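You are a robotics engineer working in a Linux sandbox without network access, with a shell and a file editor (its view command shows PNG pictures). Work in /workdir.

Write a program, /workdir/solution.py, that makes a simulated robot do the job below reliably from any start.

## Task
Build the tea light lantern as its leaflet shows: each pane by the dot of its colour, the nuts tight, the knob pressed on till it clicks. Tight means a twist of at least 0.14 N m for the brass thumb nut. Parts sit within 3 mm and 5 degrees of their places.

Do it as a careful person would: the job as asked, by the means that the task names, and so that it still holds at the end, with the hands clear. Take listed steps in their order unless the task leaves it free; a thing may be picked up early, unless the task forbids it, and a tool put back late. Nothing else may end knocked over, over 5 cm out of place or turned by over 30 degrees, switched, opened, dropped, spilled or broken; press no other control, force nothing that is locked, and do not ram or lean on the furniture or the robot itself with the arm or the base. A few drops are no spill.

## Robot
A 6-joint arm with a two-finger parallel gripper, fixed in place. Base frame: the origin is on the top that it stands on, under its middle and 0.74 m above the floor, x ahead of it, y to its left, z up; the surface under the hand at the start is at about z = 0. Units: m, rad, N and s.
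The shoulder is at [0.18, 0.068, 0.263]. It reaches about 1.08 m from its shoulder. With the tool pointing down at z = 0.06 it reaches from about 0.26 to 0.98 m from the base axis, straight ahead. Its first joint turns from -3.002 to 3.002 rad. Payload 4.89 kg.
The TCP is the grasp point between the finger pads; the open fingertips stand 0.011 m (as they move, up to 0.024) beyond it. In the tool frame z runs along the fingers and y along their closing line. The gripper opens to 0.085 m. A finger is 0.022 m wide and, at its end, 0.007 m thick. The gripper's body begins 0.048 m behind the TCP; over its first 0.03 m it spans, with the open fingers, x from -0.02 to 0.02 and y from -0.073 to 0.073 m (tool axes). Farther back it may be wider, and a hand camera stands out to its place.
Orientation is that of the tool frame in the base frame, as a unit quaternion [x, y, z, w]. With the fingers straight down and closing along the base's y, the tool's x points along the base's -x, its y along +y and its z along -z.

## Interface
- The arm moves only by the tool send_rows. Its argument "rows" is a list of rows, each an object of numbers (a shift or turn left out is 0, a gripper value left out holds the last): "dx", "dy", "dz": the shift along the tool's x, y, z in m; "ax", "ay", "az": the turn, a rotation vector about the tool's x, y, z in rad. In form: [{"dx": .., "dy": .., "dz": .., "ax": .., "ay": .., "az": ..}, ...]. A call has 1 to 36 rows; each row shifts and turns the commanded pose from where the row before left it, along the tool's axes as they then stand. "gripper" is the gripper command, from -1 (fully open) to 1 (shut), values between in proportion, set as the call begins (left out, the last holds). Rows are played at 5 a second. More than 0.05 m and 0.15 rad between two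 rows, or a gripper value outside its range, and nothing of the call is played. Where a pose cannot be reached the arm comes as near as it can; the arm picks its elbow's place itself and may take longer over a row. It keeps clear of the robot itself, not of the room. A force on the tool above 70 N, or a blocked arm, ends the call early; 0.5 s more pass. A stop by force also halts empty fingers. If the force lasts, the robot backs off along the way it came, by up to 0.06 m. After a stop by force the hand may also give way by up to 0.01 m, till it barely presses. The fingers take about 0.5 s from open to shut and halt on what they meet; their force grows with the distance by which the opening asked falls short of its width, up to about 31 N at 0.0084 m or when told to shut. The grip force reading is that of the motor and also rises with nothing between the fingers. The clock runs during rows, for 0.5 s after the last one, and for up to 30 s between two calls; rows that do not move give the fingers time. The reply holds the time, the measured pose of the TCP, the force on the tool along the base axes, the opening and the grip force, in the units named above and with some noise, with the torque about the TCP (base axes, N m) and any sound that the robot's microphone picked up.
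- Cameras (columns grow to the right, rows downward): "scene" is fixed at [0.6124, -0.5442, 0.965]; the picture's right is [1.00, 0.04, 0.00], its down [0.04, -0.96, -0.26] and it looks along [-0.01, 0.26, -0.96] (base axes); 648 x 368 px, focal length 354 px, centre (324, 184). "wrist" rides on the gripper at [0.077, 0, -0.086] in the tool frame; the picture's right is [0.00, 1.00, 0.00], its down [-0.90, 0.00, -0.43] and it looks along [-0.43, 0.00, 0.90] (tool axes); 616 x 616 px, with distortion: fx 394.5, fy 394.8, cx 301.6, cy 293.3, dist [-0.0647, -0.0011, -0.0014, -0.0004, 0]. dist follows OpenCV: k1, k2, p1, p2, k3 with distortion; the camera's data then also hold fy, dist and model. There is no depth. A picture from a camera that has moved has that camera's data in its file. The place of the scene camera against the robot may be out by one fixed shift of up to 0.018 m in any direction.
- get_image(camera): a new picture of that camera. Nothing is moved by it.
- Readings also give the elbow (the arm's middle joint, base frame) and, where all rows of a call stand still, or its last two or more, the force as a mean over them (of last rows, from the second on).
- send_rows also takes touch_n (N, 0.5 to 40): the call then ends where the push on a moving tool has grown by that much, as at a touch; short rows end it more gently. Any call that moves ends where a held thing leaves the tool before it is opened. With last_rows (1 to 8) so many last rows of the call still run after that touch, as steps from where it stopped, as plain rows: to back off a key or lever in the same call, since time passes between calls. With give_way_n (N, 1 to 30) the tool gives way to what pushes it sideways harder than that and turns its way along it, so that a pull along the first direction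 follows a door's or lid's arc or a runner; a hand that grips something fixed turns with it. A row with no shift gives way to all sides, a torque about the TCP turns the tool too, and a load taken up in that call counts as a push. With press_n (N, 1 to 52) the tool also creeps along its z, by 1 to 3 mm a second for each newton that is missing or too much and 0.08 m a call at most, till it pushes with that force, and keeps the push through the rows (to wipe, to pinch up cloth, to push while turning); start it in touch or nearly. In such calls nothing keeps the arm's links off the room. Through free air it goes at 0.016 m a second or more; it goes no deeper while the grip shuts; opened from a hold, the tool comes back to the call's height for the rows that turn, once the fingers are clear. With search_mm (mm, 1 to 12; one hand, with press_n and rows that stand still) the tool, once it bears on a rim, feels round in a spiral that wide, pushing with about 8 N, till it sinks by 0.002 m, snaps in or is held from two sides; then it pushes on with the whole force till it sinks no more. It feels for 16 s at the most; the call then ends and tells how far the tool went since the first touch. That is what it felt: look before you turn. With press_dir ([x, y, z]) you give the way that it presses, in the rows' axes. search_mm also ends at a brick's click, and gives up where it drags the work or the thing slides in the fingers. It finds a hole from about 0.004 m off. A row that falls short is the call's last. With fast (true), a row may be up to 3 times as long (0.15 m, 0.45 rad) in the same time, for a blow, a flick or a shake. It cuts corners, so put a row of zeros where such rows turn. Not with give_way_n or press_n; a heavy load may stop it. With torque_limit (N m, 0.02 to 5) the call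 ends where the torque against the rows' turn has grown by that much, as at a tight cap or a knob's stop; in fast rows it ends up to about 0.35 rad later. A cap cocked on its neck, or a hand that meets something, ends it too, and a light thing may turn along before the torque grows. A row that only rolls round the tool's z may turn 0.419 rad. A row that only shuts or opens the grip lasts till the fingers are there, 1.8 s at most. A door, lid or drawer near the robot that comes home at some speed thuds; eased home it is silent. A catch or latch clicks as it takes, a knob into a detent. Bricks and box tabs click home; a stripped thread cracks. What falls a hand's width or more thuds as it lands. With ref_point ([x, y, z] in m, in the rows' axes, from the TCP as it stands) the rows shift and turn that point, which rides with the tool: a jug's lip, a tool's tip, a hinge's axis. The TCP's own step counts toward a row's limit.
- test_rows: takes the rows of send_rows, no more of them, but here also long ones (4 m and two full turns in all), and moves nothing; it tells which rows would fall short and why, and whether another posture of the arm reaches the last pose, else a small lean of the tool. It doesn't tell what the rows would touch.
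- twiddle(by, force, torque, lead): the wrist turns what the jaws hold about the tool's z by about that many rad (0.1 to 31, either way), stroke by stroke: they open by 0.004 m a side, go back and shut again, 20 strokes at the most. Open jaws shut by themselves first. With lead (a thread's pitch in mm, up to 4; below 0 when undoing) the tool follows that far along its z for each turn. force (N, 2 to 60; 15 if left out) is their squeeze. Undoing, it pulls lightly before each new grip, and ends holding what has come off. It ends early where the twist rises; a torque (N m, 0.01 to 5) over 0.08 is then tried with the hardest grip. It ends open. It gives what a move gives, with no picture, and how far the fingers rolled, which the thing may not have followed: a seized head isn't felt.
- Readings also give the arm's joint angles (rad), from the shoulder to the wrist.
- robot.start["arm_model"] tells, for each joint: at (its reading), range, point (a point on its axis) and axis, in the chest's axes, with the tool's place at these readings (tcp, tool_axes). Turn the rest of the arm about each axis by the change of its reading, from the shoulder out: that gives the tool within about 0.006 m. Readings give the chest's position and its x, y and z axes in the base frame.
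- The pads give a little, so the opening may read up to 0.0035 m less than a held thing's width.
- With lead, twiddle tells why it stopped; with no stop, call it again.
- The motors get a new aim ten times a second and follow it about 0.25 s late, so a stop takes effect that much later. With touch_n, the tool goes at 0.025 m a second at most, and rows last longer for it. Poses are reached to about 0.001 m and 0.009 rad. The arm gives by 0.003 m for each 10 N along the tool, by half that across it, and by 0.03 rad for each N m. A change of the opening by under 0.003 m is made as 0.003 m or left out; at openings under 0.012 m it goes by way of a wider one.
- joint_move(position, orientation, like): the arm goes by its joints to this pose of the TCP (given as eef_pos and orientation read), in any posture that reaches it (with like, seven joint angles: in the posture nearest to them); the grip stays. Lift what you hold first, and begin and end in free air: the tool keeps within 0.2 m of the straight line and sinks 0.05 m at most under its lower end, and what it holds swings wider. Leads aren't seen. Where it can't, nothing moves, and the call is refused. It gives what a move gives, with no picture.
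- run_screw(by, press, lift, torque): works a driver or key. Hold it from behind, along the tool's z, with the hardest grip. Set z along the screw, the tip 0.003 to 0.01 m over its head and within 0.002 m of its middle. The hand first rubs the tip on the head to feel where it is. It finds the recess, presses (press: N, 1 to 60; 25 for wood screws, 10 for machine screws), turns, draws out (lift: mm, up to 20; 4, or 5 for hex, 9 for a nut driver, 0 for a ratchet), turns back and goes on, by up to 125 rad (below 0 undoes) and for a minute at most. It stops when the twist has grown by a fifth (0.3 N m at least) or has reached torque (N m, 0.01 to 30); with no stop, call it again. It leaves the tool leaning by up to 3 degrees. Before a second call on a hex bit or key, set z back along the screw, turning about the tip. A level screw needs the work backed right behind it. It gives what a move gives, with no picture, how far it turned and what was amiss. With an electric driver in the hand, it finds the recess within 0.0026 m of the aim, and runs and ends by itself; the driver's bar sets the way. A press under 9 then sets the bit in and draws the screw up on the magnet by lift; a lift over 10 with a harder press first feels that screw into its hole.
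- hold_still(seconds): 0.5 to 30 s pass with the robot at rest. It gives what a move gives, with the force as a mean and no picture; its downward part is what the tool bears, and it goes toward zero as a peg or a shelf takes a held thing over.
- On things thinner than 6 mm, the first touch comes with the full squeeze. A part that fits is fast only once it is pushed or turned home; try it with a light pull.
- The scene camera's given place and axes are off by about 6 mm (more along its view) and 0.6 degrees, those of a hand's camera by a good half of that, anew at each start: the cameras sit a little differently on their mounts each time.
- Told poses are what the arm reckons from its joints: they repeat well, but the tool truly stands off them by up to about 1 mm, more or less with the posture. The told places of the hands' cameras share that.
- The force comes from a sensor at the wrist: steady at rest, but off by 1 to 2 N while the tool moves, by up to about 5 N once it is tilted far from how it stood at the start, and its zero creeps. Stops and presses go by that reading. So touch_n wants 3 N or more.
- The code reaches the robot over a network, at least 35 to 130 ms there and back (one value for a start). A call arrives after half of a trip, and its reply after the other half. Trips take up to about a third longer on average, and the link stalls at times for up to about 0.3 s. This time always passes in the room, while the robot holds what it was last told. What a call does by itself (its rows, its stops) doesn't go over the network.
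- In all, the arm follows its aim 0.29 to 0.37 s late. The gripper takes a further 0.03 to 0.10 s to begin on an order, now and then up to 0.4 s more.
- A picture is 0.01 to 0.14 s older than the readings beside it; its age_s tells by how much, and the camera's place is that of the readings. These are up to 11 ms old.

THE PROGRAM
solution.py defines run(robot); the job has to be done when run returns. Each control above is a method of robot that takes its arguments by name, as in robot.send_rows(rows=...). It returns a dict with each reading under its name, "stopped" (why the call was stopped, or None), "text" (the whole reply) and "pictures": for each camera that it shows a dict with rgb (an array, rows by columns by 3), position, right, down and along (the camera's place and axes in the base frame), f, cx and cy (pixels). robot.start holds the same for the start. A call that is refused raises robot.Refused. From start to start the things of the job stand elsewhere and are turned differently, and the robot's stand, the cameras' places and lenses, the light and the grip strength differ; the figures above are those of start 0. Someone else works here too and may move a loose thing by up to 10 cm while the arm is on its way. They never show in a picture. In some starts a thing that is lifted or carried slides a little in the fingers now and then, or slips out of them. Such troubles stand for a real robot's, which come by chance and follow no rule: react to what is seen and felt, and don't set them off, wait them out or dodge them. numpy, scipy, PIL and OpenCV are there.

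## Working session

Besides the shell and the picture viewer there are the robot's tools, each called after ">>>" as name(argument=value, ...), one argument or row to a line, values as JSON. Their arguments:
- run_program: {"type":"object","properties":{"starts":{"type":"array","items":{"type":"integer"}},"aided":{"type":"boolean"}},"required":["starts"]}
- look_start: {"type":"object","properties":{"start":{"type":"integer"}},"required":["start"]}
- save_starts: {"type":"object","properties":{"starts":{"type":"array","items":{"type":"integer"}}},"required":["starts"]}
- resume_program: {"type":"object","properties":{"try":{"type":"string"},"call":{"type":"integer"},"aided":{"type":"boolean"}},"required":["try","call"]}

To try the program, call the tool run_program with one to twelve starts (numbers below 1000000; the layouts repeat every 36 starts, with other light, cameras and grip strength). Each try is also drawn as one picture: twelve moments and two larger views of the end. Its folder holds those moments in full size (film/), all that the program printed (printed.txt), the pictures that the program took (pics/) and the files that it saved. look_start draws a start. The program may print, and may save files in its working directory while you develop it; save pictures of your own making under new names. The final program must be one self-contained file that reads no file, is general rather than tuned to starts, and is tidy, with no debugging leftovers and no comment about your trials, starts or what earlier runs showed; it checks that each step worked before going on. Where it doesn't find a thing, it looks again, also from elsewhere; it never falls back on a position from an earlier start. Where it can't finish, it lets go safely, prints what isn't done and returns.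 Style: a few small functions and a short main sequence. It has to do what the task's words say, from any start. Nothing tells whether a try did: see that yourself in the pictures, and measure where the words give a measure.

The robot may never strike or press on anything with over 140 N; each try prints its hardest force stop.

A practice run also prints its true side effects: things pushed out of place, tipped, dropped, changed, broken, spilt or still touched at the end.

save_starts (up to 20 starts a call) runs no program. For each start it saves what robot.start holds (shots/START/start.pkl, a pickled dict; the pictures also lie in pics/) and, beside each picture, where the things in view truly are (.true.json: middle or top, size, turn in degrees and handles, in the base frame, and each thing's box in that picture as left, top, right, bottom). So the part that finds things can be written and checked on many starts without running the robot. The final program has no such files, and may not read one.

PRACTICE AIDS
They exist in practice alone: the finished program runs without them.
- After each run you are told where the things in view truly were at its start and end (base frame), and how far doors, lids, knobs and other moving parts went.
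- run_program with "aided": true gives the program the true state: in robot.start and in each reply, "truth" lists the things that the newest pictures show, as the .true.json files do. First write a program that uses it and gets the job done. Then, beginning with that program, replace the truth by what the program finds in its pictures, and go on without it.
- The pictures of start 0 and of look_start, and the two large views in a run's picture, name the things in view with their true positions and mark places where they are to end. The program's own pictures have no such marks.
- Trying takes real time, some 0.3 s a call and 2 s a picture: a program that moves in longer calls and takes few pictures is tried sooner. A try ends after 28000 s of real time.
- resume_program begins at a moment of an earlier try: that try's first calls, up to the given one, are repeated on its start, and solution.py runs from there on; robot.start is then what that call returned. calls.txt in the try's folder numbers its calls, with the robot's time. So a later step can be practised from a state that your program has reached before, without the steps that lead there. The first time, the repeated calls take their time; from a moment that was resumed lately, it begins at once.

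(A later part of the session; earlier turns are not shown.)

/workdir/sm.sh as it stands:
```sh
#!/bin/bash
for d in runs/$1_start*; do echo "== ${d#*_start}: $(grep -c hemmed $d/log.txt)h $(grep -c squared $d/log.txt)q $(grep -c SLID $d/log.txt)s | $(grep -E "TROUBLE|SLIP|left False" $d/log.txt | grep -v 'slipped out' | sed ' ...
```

>>> run_program(
  starts=[72,79,83,84,85,86,87,88,89,90,91,92],
)

```text
start 72: the program ran to its end; ended at 1979 s after 1061 calls; force stops 0; side effects: none; picture: runs/041_start72/film.png
truly, at the start (base frame, m): slate lantern base middle [0.609, -0.309, 0.056], turned 137.0 degrees; cork coaster middle [0.335, -0.056, 0.007], turned 75.0 degrees; tea light holder middle [0.534, -0.153, 0.007], turned 152.0 degrees; white tea light middle [0.633, -0.145, 0.014], turned -136.0 degrees; grooved post middle [0.375, -0.122, 0.039], turned 179.0 degrees; grooved post middle [0.37, -0.192, 0.039], turned -74.0 degrees; grooved post middle [0.342, -0.241, 0.039], turned -51.0 degrees; grooved post middle [0.427, -0.25, 0.039], turned -60.0 degrees; red pane middle [0.805, -0.458, 0.042], turned -35.0 degrees; yellow pane middle [0.758, -0.527, 0.042], turned -35.0 degrees; green pane middle [0.828, -0.425, 0.042], turned -35.0 degrees; blue pane middle [0.781, -0.494, 0.042], turned -35.0 degrees; top frame middle [0.504, -0.021, 0.017], turned -54.0 degrees; copper vent cowl middle [0.415, -0.372, 0.025], turned -25.0 degrees; brass thumb nut middle [0.539, -0.484, 0.009], turned 177.0 degrees; brass thumb nut middle [0.58, -0.45, 0.009], turned -155.0 degrees
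truly, at the end (base frame, m): slate lantern base middle [0.608, -0.307, 0.056], turned 137.0 degrees; grooved post middle [0.54, -0.31, 0.056], turned 138.0 degrees; grooved post middle [0.611, -0.375, 0.056], turned -134.0 degrees; yellow pane middle [0.572, -0.275, 0.057], turned 47.0 degrees; green pane middle [0.577, -0.342, 0.057], turned -43.0 degrees; top frame middle [0.609, -0.307, 0.1], turned -43.0 degrees; copper vent cowl middle [0.609, -0.307, 0.123], turned -104.0 degrees; brass thumb nut middle [0.54, -0.31, 0.114], turned 177.0 degrees; brass thumb nut middle [0.611, -0.375, 0.114], turned 131.0 degrees; brass thumb nut middle [0.676, -0.305, 0.114], turned -116.0 degrees; brass thumb nut middle [0.605, -0.239, 0.114], turned -118.0 degrees; wooden knob middle [0.609, -0.307, 0.153], turned -40.0 degrees; pane rack middle [0.794, -0.475, 0.01], turned -35.0 degrees; lantern leaflet middle [0.744, 0.011, 0.133], turned -43.0 degrees; frame rest middle [0.504, -0.021, 0.006], turned -54.0 degrees
The lantern is built.

start 79: the program ran to its end; ended at 1557 s after 764 calls; force stops 0; side effects: none; picture: runs/041_start79/film.png
truly, at the start (base frame, m): slate lantern base middle [0.667, -0.357, 0.056], turned -53.0 degrees; cork coaster middle [0.374, -0.38, 0.007], turned 46.0 degrees; tea light holder middle [0.473, -0.426, 0.007], turned -161.0 degrees; white tea light middle [0.677, -0.151, 0.014], turned 157.0 degrees; grooved post middle [0.552, -0.267, 0.039], turned 173.0 degrees; grooved post middle [0.489, -0.012, 0.039], turned -32.0 degrees; grooved post middle [0.535, -0.184, 0.039], turned -148.0 degrees; grooved post middle [0.402, -0.174, 0.039], turned -140.0 degrees; red pane middle [0.97, -0.463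, 0.042], turned -43.0 degrees; yellow pane middle [0.913, -0.524, 0.042], turned -43.0 degrees; green pane middle [0.998, -0.434, 0.042], turned -43.0 degrees; blue pane middle [0.94, -0.495, 0.042], turned -43.0 degrees; top frame middle [0.578, -0.091, 0.017], turned -45.0 degrees; copper vent cowl middle [0.761, -0.238, 0.025], turned -45.0 degrees; brass thumb nut middle [0.771, -0.512, 0.009], turned 30.0 degrees; brass thumb nut middle [0.775, -0.443, 0.009], turned -60.0 degrees
truly, at the end (base frame, m): slate lantern base middle [0.666, -0.355, 0.056], turned -52.0 degrees; grooved post middle [0.675, -0.287, 0.056], turned 40.0 degrees; grooved post middle [0.599, -0.346, 0.056], turned 126.0 degrees; grooved post middle [0.657, -0.421, 0.056], turned -142.0 degrees; red pane middle [0.628, -0.384, 0.057], turned -52.0 degrees; blue pane middle [0.638, -0.317, 0.057], turned 38.0 degrees; top frame middle [0.666, -0.354, 0.1], turned -52.0 degrees; copper vent cowl middle [0.666, -0.354, 0.123], turned -82.0 degrees; brass thumb nut middle [0.733, -0.363, 0.114], turned 35.0 degrees; brass thumb nut middle [0.657, -0.422, 0.114], turned -21.0 degrees; brass thumb nut middle [0.599, -0.346, 0.114], turned 65.0 degrees; brass thumb nut middle [0.675, -0.287, 0.114], turned -18.0 degrees; wooden knob middle [0.666, -0.354, 0.153], turned 59.0 degrees; lantern leaflet middle [0.884, -0.126, 0.133], turned -46.0 degrees; frame rest middle [0.578, -0.09, 0.006], turned -45.0 degrees; pane rack middle [0.956, -0.478, 0.01], turned -43.0 degrees
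The lantern is built.

start 83: the program ran to its end; ended at 1580 s after 760 calls; force stops 0; side effects: none; picture: runs/041_start83/film.png
truly, at the start (base frame, m): slate lantern base middle [0.7, -0.396, 0.056], turned -45.0 degrees; cork coaster middle [0.513, -0.44, 0.007], turned -57.0 degrees; tea light holder middle [0.558, -0.515, 0.007], turned 161.0 degrees; white tea light middle [0.665, -0.222, 0.014], turned -2.0 degrees; grooved post middle [0.522, -0.073, 0.039], turned -28.0 degrees; grooved post middle [0.448, -0.331, 0.039], turned -16.0 degrees; grooved post middle [0.542, -0.244, 0.039], turned -36.0 degrees; grooved post middle [0.731, -0.177, 0.039], turned 6.0 degrees; red pane middle [0.931, -0.528, 0.042], turned -37.0 degrees; yellow pane middle [0.88, -0.594, 0.042], turned -37.0 degrees; green pane middle [0.955, -0.496, 0.042], turned -37.0 degrees; blue pane middle [0.904, -0.563, 0.042], turned -37.0 degrees; top frame middle [0.603, -0.132, 0.017], turned -46.0 degrees; copper vent cowl middle [0.754, -0.261, 0.025], turned -34.0 degrees; brass thumb nut middle [0.757, -0.588, 0.009], turned 49.0 degrees; brass thumb nut middle [0.839, -0.483, 0.009], turned -56.0 degrees
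truly, at the end (base frame, m): slate lantern base middle [0.7, -0.394, 0.056], turned -44.0 degrees; grooved post middle [0.7, -0.462, 0.056], turned -134.0 degrees; grooved post middle [0.632, -0.395, 0.056], turned 138.0 degrees; grooved post middle [0.699, -0.326, 0.056], turned 47.0 degrees; red pane middle [0.667, -0.428, 0.057], turned -45.0 degrees; top frame middle [0.7, -0.394, 0.1], turned -44.0 degrees; copper vent cowl middle [0.699, -0.394, 0.123], turned -93.0 degrees; brass thumb nut middle [0.632, -0.395, 0.114], turned 18.0 degrees; brass thumb nut middle [0.767, -0.393, 0.114], turned 78.0 degrees; brass thumb nut middle [0.701, -0.462, 0.114], turned 7.0 degrees; brass thumb nut middle [0.699, -0.326, 0.114], turned 41.0 degrees; wooden knob middle [0.699, -0.394, 0.153], turned 164.0 degrees; lantern leaflet middle [0.923, -0.17, 0.133], turned -42.0 degrees; pane rack middle [0.918, -0.544, 0.01], turned -38.0 degrees; frame rest middle [0.603, -0.132, 0.006], turned -46.0 degrees
The lantern is built.

start 84: the program ran to its end; ended at 1681 s after 778 calls; force stops 0; side effects: none; picture: runs/041_start84/film.png
truly, at the start (base frame, m): slate lantern base middle [0.665, -0.235, 0.056], turned -49.0 degrees; cork coaster middle [0.254, -0.197, 0.007], turned 95.0 degrees; tea light holder middle [0.76, -0.136, 0.007], turned 135.0 degrees; white tea light middle [0.682, -0.083, 0.014], turned -129.0 degrees; grooved post middle [0.559, -0.14, 0.039], turned 95.0 degrees; grooved post middle [0.571, -0.419, 0.039], turned 88.0 degrees; grooved post middle [0.37, -0.208, 0.039], turned -37.0 degrees; grooved post middle [0.389, -0.133, 0.039], turned -159.0 degrees; red pane middle [0.845, -0.412, 0.042], turned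 -44.0 degrees; yellow pane middle [0.787, -0.473, 0.042], turned -44.0 degrees; green pane middle [0.872, -0.383, 0.042], turned -44.0 degrees; blue pane middle [0.814, -0.444, 0.042], turned -44.0 degrees; top frame middle [0.515, -0.019, 0.017], turned -55.0 degrees; copper vent cowl middle [0.501, -0.315, 0.025], turned -53.0 degrees; brass thumb nut middle [0.579, -0.508, 0.009], turned -137.0 degrees; brass thumb nut middle [0.69, -0.424, 0.009], turned 7.0 degrees
truly, at the end (base frame, m): slate lantern base middle [0.662, -0.233, 0.056], turned -48.0 degrees; grooved post middle [0.658, -0.301, 0.056], turned -138.0 degrees; top frame middle [0.663, -0.234, 0.1], turned -48.0 degrees; copper vent cowl middle [0.663, -0.233, 0.123], turned -42.0 degrees; brass thumb nut middle [0.73, -0.237, 0.114], turned -155.0 degrees; brass thumb nut middle [0.658, -0.301, 0.114], turned -14.0 degrees; brass thumb nut middle [0.595, -0.229, 0.114], turned -4.0 degrees; brass thumb nut middle [0.666, -0.165, 0.114], turned -82.0 degrees; wooden knob middle [0.663, -0.233, 0.153], turned -96.0 degrees; lantern leaflet middle [0.845, -0.019, 0.133], turned -47.0 degrees; pane rack middle [0.83, -0.428, 0.01], turned -43.0 degrees; frame rest middle [0.516, -0.018, 0.006], turned -56.0 degrees
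The lantern is built.

start 85: the program ran to its end; ended at 1543 s after 710 calls; force stops 0; side effects: none; picture: runs/041_start85/film.png
truly, at the start (base frame, m): slate lantern base middle [0.548, -0.402, 0.056], turned 41.0 degrees; cork coaster middle [0.366, -0.348, 0.007], turned 33.0 degrees; tea light holder middle [0.373, -0.001, 0.007], turned -127.0 degrees; white tea light middle [0.702, -0.159, 0.014], turned 123.0 degrees; grooved post middle [0.604, -0.226, 0.039], turned -44.0 degrees; grooved post middle [0.329, -0.192, 0.039], turned 26.0 degrees; grooved post middle [0.495, -0.306, 0.039], turned -145.0 degrees; grooved post middle [0.381, -0.128, 0.039], turned 52.0 degrees; red pane middle [0.831, -0.461, 0.042], turned -43.0 degrees; yellow pane middle [0.774, -0.522, 0.042], turned -43.0 degrees; green pane middle [0.858, -0.432, 0.042], turned -43.0 degrees; blue pane middle [0.801, -0.493, 0.042], turned -43.0 degrees; top frame middle [0.511, -0.021, 0.017], turned -41.0 degrees; copper vent cowl middle [0.463, -0.162, 0.025], turned 21.0 degrees; brass thumb nut middle [0.639, -0.466, 0.009], turned -16.0 degrees; brass thumb nut middle [0.638, -0.343, 0.009], turned -33.0 degrees
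truly, at the end (base frame, m): slate lantern base middle [0.544, -0.401, 0.056], turned 42.0 degrees; grooved post middle [0.476, -0.397, 0.056], turned 133.0 degrees; grooved post middle [0.54, -0.469, 0.056], turned -138.0 degrees; grooved post middle [0.548, -0.334, 0.056], turned 41.0 degrees; green pane middle [0.511, -0.366, 0.057], turned -139.0 degrees; blue pane middle [0.508, -0.433, 0.057], turned -49.0 degrees; top frame middle [0.544, -0.401, 0.1], turned -49.0 degrees; copper vent cowl middle [0.544, -0.401, 0.123], turned -43.0 degrees; brass thumb nut middle [0.54, -0.469, 0.114], turned -43.0 degrees; brass thumb nut middle [0.548, -0.333, 0.114], turned -108.0 degrees; brass thumb nut middle [0.476, -0.397, 0.114], turned 67.0 degrees; brass thumb nut middle [0.612, -0.405, 0.114], turned -53.0 degrees; wooden knob middle [0.544, -0.401, 0.153], turned -179.0 degrees; pane rack middle [0.815, -0.479, 0.01], turned -43.0 degrees
The lantern is built.

start 86: the program ran to its end; ended at 1852 s after 1283 calls; force stops 0; side effects: none; picture: runs/041_start86/film.png
truly, at the start (base frame, m): slate lantern base middle [0.203, -0.642, 0.056], turned -98.0 degrees; cork coaster middle [0.025, -0.41, 0.007], turned 113.0 degrees; tea light holder middle [0.016, -0.705, 0.007], turned 61.0 degrees; white tea light middle [0.33, -0.534, 0.014], turned -92.0 degrees; grooved post middle [0.265, -0.327, 0.039], turned -76.0 degrees; grooved post middle [0.198, -0.312, 0.039], turned -83.0 degrees; grooved post middle [0.065, -0.581, 0.039], turned 151.0 degrees; grooved post middle [0.002, -0.562, 0.039], turned 158.0 degrees; red pane middle [0.107, -0.894, 0.042], turned -84.0 degrees; yellow pane middle [0.024, -0.903,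 0.042], turned -84.0 degrees; green pane middle [0.147, -0.889, 0.042], turned -84.0 degrees; blue pane middle [0.064, -0.898, 0.042], turned -84.0 degrees; top frame middle [0.346, -0.427, 0.017], turned -85.0 degrees; copper vent cowl middle [0.364, -0.638, 0.025], turned -108.0 degrees; brass thumb nut middle [0.09, -0.792, 0.009], turned 140.0 degrees; brass thumb nut middle [0.201, -0.778, 0.009], turned -99.0 degrees
truly, at the end (base frame, m): slate lantern base middle [0.202, -0.64, 0.056], turned -99.0 degrees; grooved post middle [0.162, -0.585, 0.056], turned 82.0 degrees; grooved post middle [0.147, -0.679, 0.056], turned 171.0 degrees; red pane middle [0.155, -0.632, 0.057], turned -99.0 degrees; top frame middle [0.202, -0.64, 0.1], turned -100.0 degrees; copper vent cowl middle [0.202, -0.64, 0.123], turned -14.0 degrees; brass thumb nut middle [0.147, -0.68, 0.114], turned 173.0 degrees; brass thumb nut middle [0.242, -0.695, 0.114], turned 165.0 degrees; brass thumb nut middle [0.163, -0.585, 0.114], turned -161.0 degrees; brass thumb nut middle [0.257, -0.6, 0.114], turned -148.0 degrees; wooden knob middle [0.202, -0.64, 0.153], turned -136.0 degrees; lantern leaflet middle [0.53, -0.675, 0.133], turned -88.0 degrees; frame rest middle [0.346, -0.427, 0.006], turned -85.0 degrees; pane rack middle [0.085, -0.896, 0.01], turned -84.0 degrees
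The lantern is built.

start 87: the program ran to its end; ended at 1975 s after 874 calls; force stops 0; side effects: none; picture: runs/041_start87/film.png
truly, at the start (base frame, m): slate lantern base middle [0.771, -0.32, 0.056], turned 39.0 degrees; cork coaster middle [0.596, -0.46, 0.007], turned -16.0 degrees; tea light holder middle [0.602, -0.273, 0.007], turned -83.0 degrees; white tea light middle [0.637, -0.176, 0.014], turned 35.0 degrees; grooved post middle [0.398, -0.276, 0.039], turned 44.0 degrees; grooved post middle [0.397, -0.095, 0.039], turned -91.0 degrees; grooved post middle [0.564, -0.13, 0.039], turned 130.0 degrees; grooved post middle [0.45, -0.284, 0.039], turned 157.0 degrees; red pane middle [0.987, -0.41, 0.042], turned -54.0 degrees; yellow pane middle [0.919, -0.459, 0.042], turned -54.0 degrees; green pane middle [1.019, -0.387, 0.042], turned -54.0 degrees; blue pane middle [0.951, -0.436, 0.042], turned -54.0 degrees; top frame middle [0.602, -0.026, 0.017], turned -42.0 degrees; copper vent cowl middle [0.528, -0.378, 0.025], turned -156.0 degrees; brass thumb nut middle [0.674, -0.496, 0.009], turned -143.0 degrees; brass thumb nut middle [0.754, -0.501, 0.009], turned 103.0 degrees
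truly, at the end (base frame, m): slate lantern base middle [0.77, -0.319, 0.056], turned 39.0 degrees; grooved post middle [0.764, -0.387, 0.056], turned -141.0 degrees; grooved post middle [0.703, -0.313, 0.056], turned 129.0 degrees; top frame middle [0.77, -0.32, 0.1], turned -51.0 degrees; copper vent cowl middle [0.77, -0.319, 0.123], turned -162.0 degrees; brass thumb nut middle [0.702, -0.312, 0.114], turned -166.0 degrees; brass thumb nut middle [0.837, -0.326, 0.114], turned 81.0 degrees; brass thumb nut middle [0.763, -0.387, 0.114], turned 180.0 degrees; brass thumb nut middle [0.777, -0.252, 0.114], turned 17.0 degrees; wooden knob middle [0.77, -0.319, 0.153], turned -81.0 degrees; lantern leaflet middle [0.925, -0.1, 0.133], turned -45.0 degrees; pane rack middle [0.97, -0.423, 0.01], turned -54.0 degrees; frame rest middle [0.602, -0.026, 0.006], turned -42.0 degrees
The lantern is built.

start 88: the program ran to its end; ended at 1502 s after 746 calls; force stops 0; side effects: none; picture: runs/041_start88/film.png
truly, at the start (base frame, m): slate lantern base middle [0.635, -0.329, 0.056], turned -47.0 degrees; cork coaster middle [0.478, -0.386, 0.007], turned 42.0 degrees; tea light holder middle [0.566, -0.527, 0.007], turned 7.0 degrees; white tea light middle [0.668, -0.149, 0.014], turned 36.0 degrees; grooved post middle [0.489, -0.231, 0.039], turned 49.0 degrees; grooved post middle [0.37, -0.284, 0.039], turned 157.0 degrees; grooved post middle [0.543, -0.235, 0.039], turned 140.0 degrees; grooved post middle [0.457, -0.164, 0.039], turned 110.0 degrees; red pane middle [0.862, -0.501, 0.042], turned -45.0 degrees; yellow pane middle [0.803, -0.56, 0.042], turned -45.0 degrees; green pane middle [0.891, -0.473, 0.042],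 turned -45.0 degrees; blue pane middle [0.831, -0.532, 0.042], turned -45.0 degrees; top frame middle [0.571, -0.04, 0.017], turned -22.0 degrees; copper vent cowl middle [0.753, -0.257, 0.025], turned -57.0 degrees; brass thumb nut middle [0.665, -0.464, 0.009], turned 50.0 degrees; brass thumb nut middle [0.774, -0.456, 0.009], turned 125.0 degrees
truly, at the end (base frame, m): slate lantern base middle [0.632, -0.327, 0.056], turned -47.0 degrees; grooved post middle [0.564, -0.324, 0.056], turned 131.0 degrees; grooved post middle [0.629, -0.395, 0.056], turned -138.0 degrees; red pane middle [0.597, -0.36, 0.057], turned -48.0 degrees; top frame middle [0.632, -0.327, 0.1], turned -48.0 degrees; copper vent cowl middle [0.631, -0.327, 0.123], turned -60.0 degrees; brass thumb nut middle [0.564, -0.324, 0.114], turned 34.0 degrees; brass thumb nut middle [0.629, -0.395, 0.114], turned 94.0 degrees; brass thumb nut middle [0.7, -0.33, 0.114], turned 6.0 degrees; brass thumb nut middle [0.635, -0.259, 0.114], turned -98.0 degrees; wooden knob middle [0.631, -0.327, 0.153], turned 20.0 degrees; lantern leaflet middle [0.9, -0.168, 0.133], turned -42.0 degrees; pane rack middle [0.847, -0.517, 0.01], turned -45.0 degrees; frame rest middle [0.571, -0.04, 0.006], turned -22.0 degrees
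The lantern is built.

start 89: the program ran to its end; ended at 1683 s after 819 calls; force stops 0; side effects: none; picture: runs/041_start89/film.png
truly, at the start (base frame, m): slate lantern base middle [0.553, -0.254, 0.056], turned -45.0 degrees; cork coaster middle [0.274, -0.238, 0.007], turned 94.0 degrees; tea light holder middle [0.459, -0.151, 0.007], turned 108.0 degrees; white tea light middle [0.513, -0.103, 0.014], turned -16.0 degrees; grooved post middle [0.554, -0.064, 0.039], turned -110.0 degrees; grooved post middle [0.358, -0.061, 0.039], turned 105.0 degrees; grooved post middle [0.406, -0.121, 0.039], turned 103.0 degrees; red pane middle [0.823, -0.308, 0.042], turned -48.0 degrees; yellow pane middle [0.761, -0.364, 0.042], turned -48.0 degrees; green pane middle [0.853, -0.281, 0.042], turned -48.0 degrees; blue pane middle [0.791, -0.337, 0.042], turned -48.0 degrees; top frame middle [0.472, 0.016, 0.017], turned -45.0 degrees; copper vent cowl middle [0.64, -0.116, 0.025], turned -51.0 degrees; brass thumb nut middle [0.646, -0.404, 0.009], turned 94.0 degrees; brass thumb nut middle [0.674, -0.346, 0.009], turned 96.0 degrees; brass thumb nut middle [0.69, -0.284, 0.009], turned 49.0 degrees
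truly, at the end (base frame, m): slate lantern base middle [0.552, -0.252, 0.056], turned -45.0 degrees; grooved post middle [0.553, -0.184, 0.056], turned 45.0 degrees; grooved post middle [0.552, -0.32, 0.056], turned -138.0 degrees; grooved post middle [0.485, -0.252, 0.056], turned 135.0 degrees; grooved post middle [0.621, -0.252, 0.056], turned -45.0 degrees; red pane middle [0.519, -0.285, 0.057], turned -45.0 degrees; top frame middle [0.553, -0.252, 0.1], turned -45.0 degrees; copper vent cowl middle [0.553, -0.252, 0.123], turned -100.0 degrees; brass thumb nut middle [0.485, -0.252, 0.114], turned 131.0 degrees; brass thumb nut middle [0.553, -0.184, 0.114], turned -135.0 degrees; brass thumb nut middle [0.552, -0.32, 0.114], turned 27.0 degrees; brass thumb nut middle [0.62, -0.252, 0.114], turned 21.0 degrees; wooden knob middle [0.553, -0.252, 0.153], turned -95.0 degrees; pane rack middle [0.807, -0.322, 0.01], turned -48.0 degrees; lantern leaflet middle [0.703, 0.052, 0.133], turned -43.0 degrees; frame rest middle [0.472, 0.016, 0.006], turned -45.0 degrees
Not done: the nut is not home.

start 90: the program crashed; ended at 871 s after 503 calls; force stops 0; side effects: none; picture: runs/041_start90/film.png
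truly, at the start (base frame, m): slate lantern base middle [0.629, -0.255, 0.056], turned -45.0 degrees; cork coaster middle [0.671, -0.444, 0.007], turned -62.0 degrees; tea light holder middle [0.455, -0.243, 0.007], turned -53.0 degrees; white tea light middle [0.641, -0.037, 0.014], turned -52.0 degrees; grooved post middle [0.6, -0.074, 0.039], turned -60.0 degrees; grooved post middle [0.471, -0.08, 0.039], turned -160.0 degrees; grooved post middle [0.574, -0.132, 0.039], turned 50.0 degrees; grooved post middle [0.442, -0.027, 0.039], turned 142.0 degrees; red pane middle [0.794, -0.487, 0.042], turned -46.0 degrees; yellow pane middle [0.734, -0.545, 0.042], turned -46.0 degrees; green pane middle [0.823, -0.459, 0.042], turned -46.0 degrees; blue pane middle [0.763, -0.517, 0.042], turned -46.0 degrees; top frame middle [0.532, 0.017, 0.017], turned -40.0 degrees; copper vent cowl middle [0.687, -0.122, 0.025], turned 126.0 degrees; brass thumb nut middle [0.507, -0.437, 0.009], turned -45.0 degrees; brass thumb nut middle [0.71, -0.355, 0.009], turned 104.0 degrees
truly, at the end (base frame, m): slate lantern base middle [0.629, -0.254, 0.056], turned -45.0 degrees; cork coaster middle [0.63, -0.254, 0.023], turned -17.0 degrees; tea light holder middle [0.629, -0.254, 0.032], turned -52.0 degrees; white tea light middle [0.629, -0.254, 0.042], turned -112.0 degrees; grooved post middle [0.629, -0.185, 0.056], turned 45.0 degrees; grooved post middle [0.487, -0.006, 0.032], turned -157.0 degrees; grooved post middle [0.562, -0.254, 0.056], turned 135.0 degrees; grooved post middle [0.629, -0.322, 0.056], turned -135.0 degrees; red pane middle [0.794, -0.487, 0.042], turned -46.0 degrees; yellow pane middle [0.734, -0.545, 0.042], turned -46.0 degrees;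 green pane middle [0.823, -0.459, 0.042], turned -46.0 degrees; blue pane middle [0.763, -0.517, 0.042], turned -46.0 degrees; top frame middle [0.532, 0.017, 0.017], turned -40.0 degrees; copper vent cowl middle [0.687, -0.122, 0.025], turned 126.0 degrees; brass thumb nut middle [0.507, -0.437, 0.009], turned -45.0 degrees; brass thumb nut middle [0.403, -0.328, 0.009], turned 50.0 degrees
dev stop: no post was found

start 91: the program ran to its end; ended at 1700 s after 867 calls; force stops 0; side effects: none; picture: runs/041_start91/film.png
truly, at the start (base frame, m): slate lantern base middle [0.494, -0.333, 0.056], turned 34.0 degrees; cork coaster middle [0.455, -0.139, 0.007], turned 138.0 degrees; tea light holder middle [0.733, -0.333, 0.007], turned -27.0 degrees; white tea light middle [0.496, -0.05, 0.014], turned -52.0 degrees; grooved post middle [0.526, -0.202, 0.039], turned 60.0 degrees; grooved post middle [0.565, 0.018, 0.039], turned -48.0 degrees; grooved post middle [0.369, -0.06, 0.039], turned 119.0 degrees; grooved post middle [0.623, -0.211, 0.039], turned 158.0 degrees; red pane middle [0.796, -0.414, 0.042], turned -43.0 degrees; yellow pane middle [0.739, -0.475, 0.042], turned -43.0 degrees; green pane middle [0.823, -0.384, 0.042], turned -43.0 degrees; blue pane middle [0.766, -0.446, 0.042], turned -43.0 degrees; top frame middle [0.484, 0.088, 0.017], turned -37.0 degrees; copper vent cowl middle [0.649, -0.104, 0.025], turned -35.0 degrees; brass thumb nut middle [0.65, -0.409, 0.009], turned -26.0 degrees; brass thumb nut middle [0.656, -0.305, 0.009], turned -28.0 degrees
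truly, at the end (base frame, m): slate lantern base middle [0.494, -0.331, 0.056], turned 33.0 degrees; top frame middle [0.494, -0.331, 0.1], turned -147.0 degrees; copper vent cowl middle [0.494, -0.331, 0.123], turned -108.0 degrees; brass thumb nut middle [0.48, -0.397, 0.114], turned -24.0 degrees; brass thumb nut middle [0.427, -0.317, 0.114], turned -56.0 degrees; brass thumb nut middle [0.508, -0.264, 0.114], turned 102.0 degrees; brass thumb nut middle [0.56, -0.345, 0.114], turned -120.0 degrees; wooden knob middle [0.494, -0.331, 0.153], turned -125.0 degrees; pane rack middle [0.78, -0.431, 0.01], turned -43.0 degrees
The lantern is built.

start 92: the program ran to its end; ended at 1499 s after 665 calls; force stops 0; side effects: none; picture: runs/041_start92/film.png
truly, at the start (base frame, m): slate lantern base middle [0.506, -0.293, 0.056], turned 62.0 degrees; cork coaster middle [0.366, -0.208, 0.007], turned -115.0 degrees; tea light holder middle [0.357, -0.068, 0.007], turned -154.0 degrees; white tea light middle [0.445, -0.085, 0.014], turned -35.0 degrees; grooved post middle [0.558, -0.039, 0.039], turned 97.0 degrees; grooved post middle [0.319, -0.26, 0.039], turned -32.0 degrees; grooved post middle [0.629, -0.094, 0.039], turned -72.0 degrees; grooved post middle [0.632, -0.021, 0.039], turned -32.0 degrees; red pane middle [0.786, -0.425, 0.042], turned -42.0 degrees; yellow pane middle [0.73, -0.487, 0.042], turned -42.0 degrees; green pane middle [0.812, -0.395, 0.042], turned -42.0 degrees; blue pane middle [0.757, -0.457, 0.042], turned -42.0 degrees; top frame middle [0.487, 0.094, 0.017], turned -48.0 degrees; copper vent cowl middle [0.676, -0.201, 0.025], turned 171.0 degrees; brass thumb nut middle [0.551, -0.431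, 0.009], turned -128.0 degrees; brass thumb nut middle [0.716, -0.327, 0.009], turned -40.0 degrees
truly, at the end (base frame, m): slate lantern base middle [0.504, -0.29, 0.056], turned 61.0 degrees; grooved post middle [0.485, -0.225, 0.056], turned 61.0 degrees; grooved post middle [0.439, -0.309, 0.056], turned 150.0 degrees; green pane middle [0.462, -0.267, 0.057], turned -119.0 degrees; top frame middle [0.505, -0.291, 0.1], turned -29.0 degrees; copper vent cowl middle [0.504, -0.291, 0.123], turned 82.0 degrees; brass thumb nut middle [0.485, -0.225, 0.114], turned -143.0 degrees; brass thumb nut middle [0.439, -0.309, 0.114], turned -145.0 degrees; brass thumb nut middle [0.523, -0.355, 0.114], turned -52.0 degrees; brass thumb nut middle [0.569, -0.271, 0.114], turned -92.0 degrees; wooden knob middle [0.504, -0.291, 0.153], turned 139.0 degrees; pane rack middle [0.771, -0.441, 0.01], turned -42.0 degrees
The lantern is built.
```

```bash
cd /workdir; ./sm.sh 041; ls runs | tail -14; wc -l src/*
```

```text
== 72: 1h 0q 2s |  281 tea light has gone; 451 post has slid in the fingers; 511 post would not go into its place; 589 post has slid in the fingers;1880 SLIP cowl at [61.6 20.9 151.0];
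== 79: 1h 4q 0s | 1085 SLIP nut at [0.27 -0.09 25.5];
== 83: 0h 4q 0s | 
== 84: 1h 0q 0s | 
== 85: 2h 0q 0s | 
== 86: 1h 0q 0s |  563 blue pane has gone; 627 fingers met something beside the blue pane; 652 fingers did not close on the blue pane as they should; 745 blue pane has gone; 873 blue pane has gone;
== 87: 1h 3q 0s |  705 blue pane has gone;1723 knob has gone;
== 88: 2h 0q 0s |  102 SLIP nut at [-337.2 -13.0 30.8];
== 89: 3h 0q 3s |  112 nut has gone; 202 SLIP nut at [-0.29 0.34 24.7]; 368 SLIP tea light at [38.9 -150.8 140.0]; 541 post has slid in the fingers;
== 90: 2h 0q 0s |  248 coaster has gone; 474 post would not go into its place; 591 SLIP post at [29.5 -45.2 140.0]; 871 TROUBLE no post was found;
== 91: 1h 0q 0s |  261 holder has gone;
== 92: 0h 0q 0s | 
039_start83
040_start83
041_start72
041_start79
041_start83
041_start84
041_start85
041_start86
041_start87
041_start88
041_start89
041_start90
041_start91
041_start92
   97 src/a_geometry.py
  229 src/b_shapes.py
  123 src/c_arm.py
  388 src/d_vision.py
  298 src/e_bench.py
  487 src/f_work.py
  145 src/g_main.py
 1767 total
```

```bash
cd /workdir; grep -E "started|twiddle" runs/041_start89/log.txt; tail -30 runs/041_start89/log.txt
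```

```text
 917   started 110.83 2.37 (-3.80 1.70 1.50)
 983   twiddle 18.15 107.93 None 
1058   twiddle 35.62 103.94 the twist at the wrist rose to the torque asked for 
1093   started 110.34 2.19 (-0.10 0.90 3.10)
1159   twiddle 18.33 106.75 None 
1218   twiddle 34.03 104.75 None 
1241   twiddle 35.46 104.45 the twist at the wrist rose to the torque asked for 
1271   started 111.26 2.18 (-8.10 2.60 1.20)
1339   twiddle 18.33 111.06 None 
1415   twiddle 35.78 107.97 the twist at the wrist rose to the torque asked for 
1450   started 110.37 2.35 (-0.10 1.30 0.90)
1515   twiddle 18.15 107.58 None 
1575   twiddle 33.86 104.67 None 
1598   twiddle 35.29 104.27 the twist at the wrist rose to the torque asked for 
1626   SLID
1626   lantern [0.66 -0.90 0.00] 0.63 0.53
1630   hold [0.04 -0.01 -0.04] [0.02 0.06 -0.01] 0.92 gap 27.50
1630   lantern [-0.21 -0.04 0.00] 0.05 0.43
1631   miss [-0.30 -0.08 0.28] 0
1634   lower 101 True foot [-0.01 0.13 101.2] [-0.20 1.50 -0.40]
1634   lower 104.00 True foot [-0.01 0.13 101.2] [-0.20 1.50 -0.40]
1636     stop [552.4 -252.1 147.9] gap 27.50 stopped in row 7: the force on the tool changed by as much as was asked; the commanded pose now lies on the ro 
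1636   lower 92.00 False foot [-0.15 0.27 97.8] [-0.20 1.60 0.70]
1639   left [-0.00 0.00 0.00] 0.58 True
1639 CHECKPOINT 17 real 2868.19 cpu 206.67 MB 299
1639 grasp knob 0 [724.3 -183.9 32.0] posture [-0.47 -0.47 235.8] lean 0.00 way 3 opening 42 hold x 0.00
1644   see knob [-0.17 0.40 0.00] [0.00 0.00 0.00] 0.45 1.00
1651   see knob [-0.30 -0.20 0.00] [0.00 0.00 0.00] 0.53 1.00
1652   closed 24 19.00 23.70 18.20
1652   hold moved [0.08 0.30 0.00] [0.06 0.00 0.00] 0.47
1654   seat [0.00 0.00 141.5] -90.02
1657   hold [0.01 0.02 0.02] [0.00 0.03 -0.00] 0.66 gap 23.70
1657   lantern [0.05 -0.07 0.00] -0.02 0.56
1660   hold [-0.15 0.02 -0.05] [0.01 -0.50 -0.00] 0.64 gap 23.70
1660   lantern [0.21 -0.06 0.00] -0.00 0.52
1661   miss [0.08 -0.15 0.79] 0
1664   lower 144 True foot [0.01 -0.39 144.6] [0.00 1.50 0.60]
1664   lower 147.50 True foot [0.01 -0.39 144.6] [0.00 1.50 0.60]
1666     stop [553.8 -252.6 173.6] gap 23.70 stopped in row 9: the force on the tool changed by as much as was asked; the commanded pose now lies on the ro 
1666   lower 135.50 False foot [0.29 -0.25 141.3] [-0.50 1.30 2.10]
1676     stop [552.5 -251.5 190.8] gap 0.00 stopped in row 12: the force on the tool changed by as much as was asked; the commanded pose now lies on the r 
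1678   press 12 -1.91 (-2.80 3.80 12.70) heard: snap
1681   left [-0.00 0.94 0.00] 0.37 True
1681 CHECKPOINT 18 real 2924.01 cpu 208.62 MB 299
```

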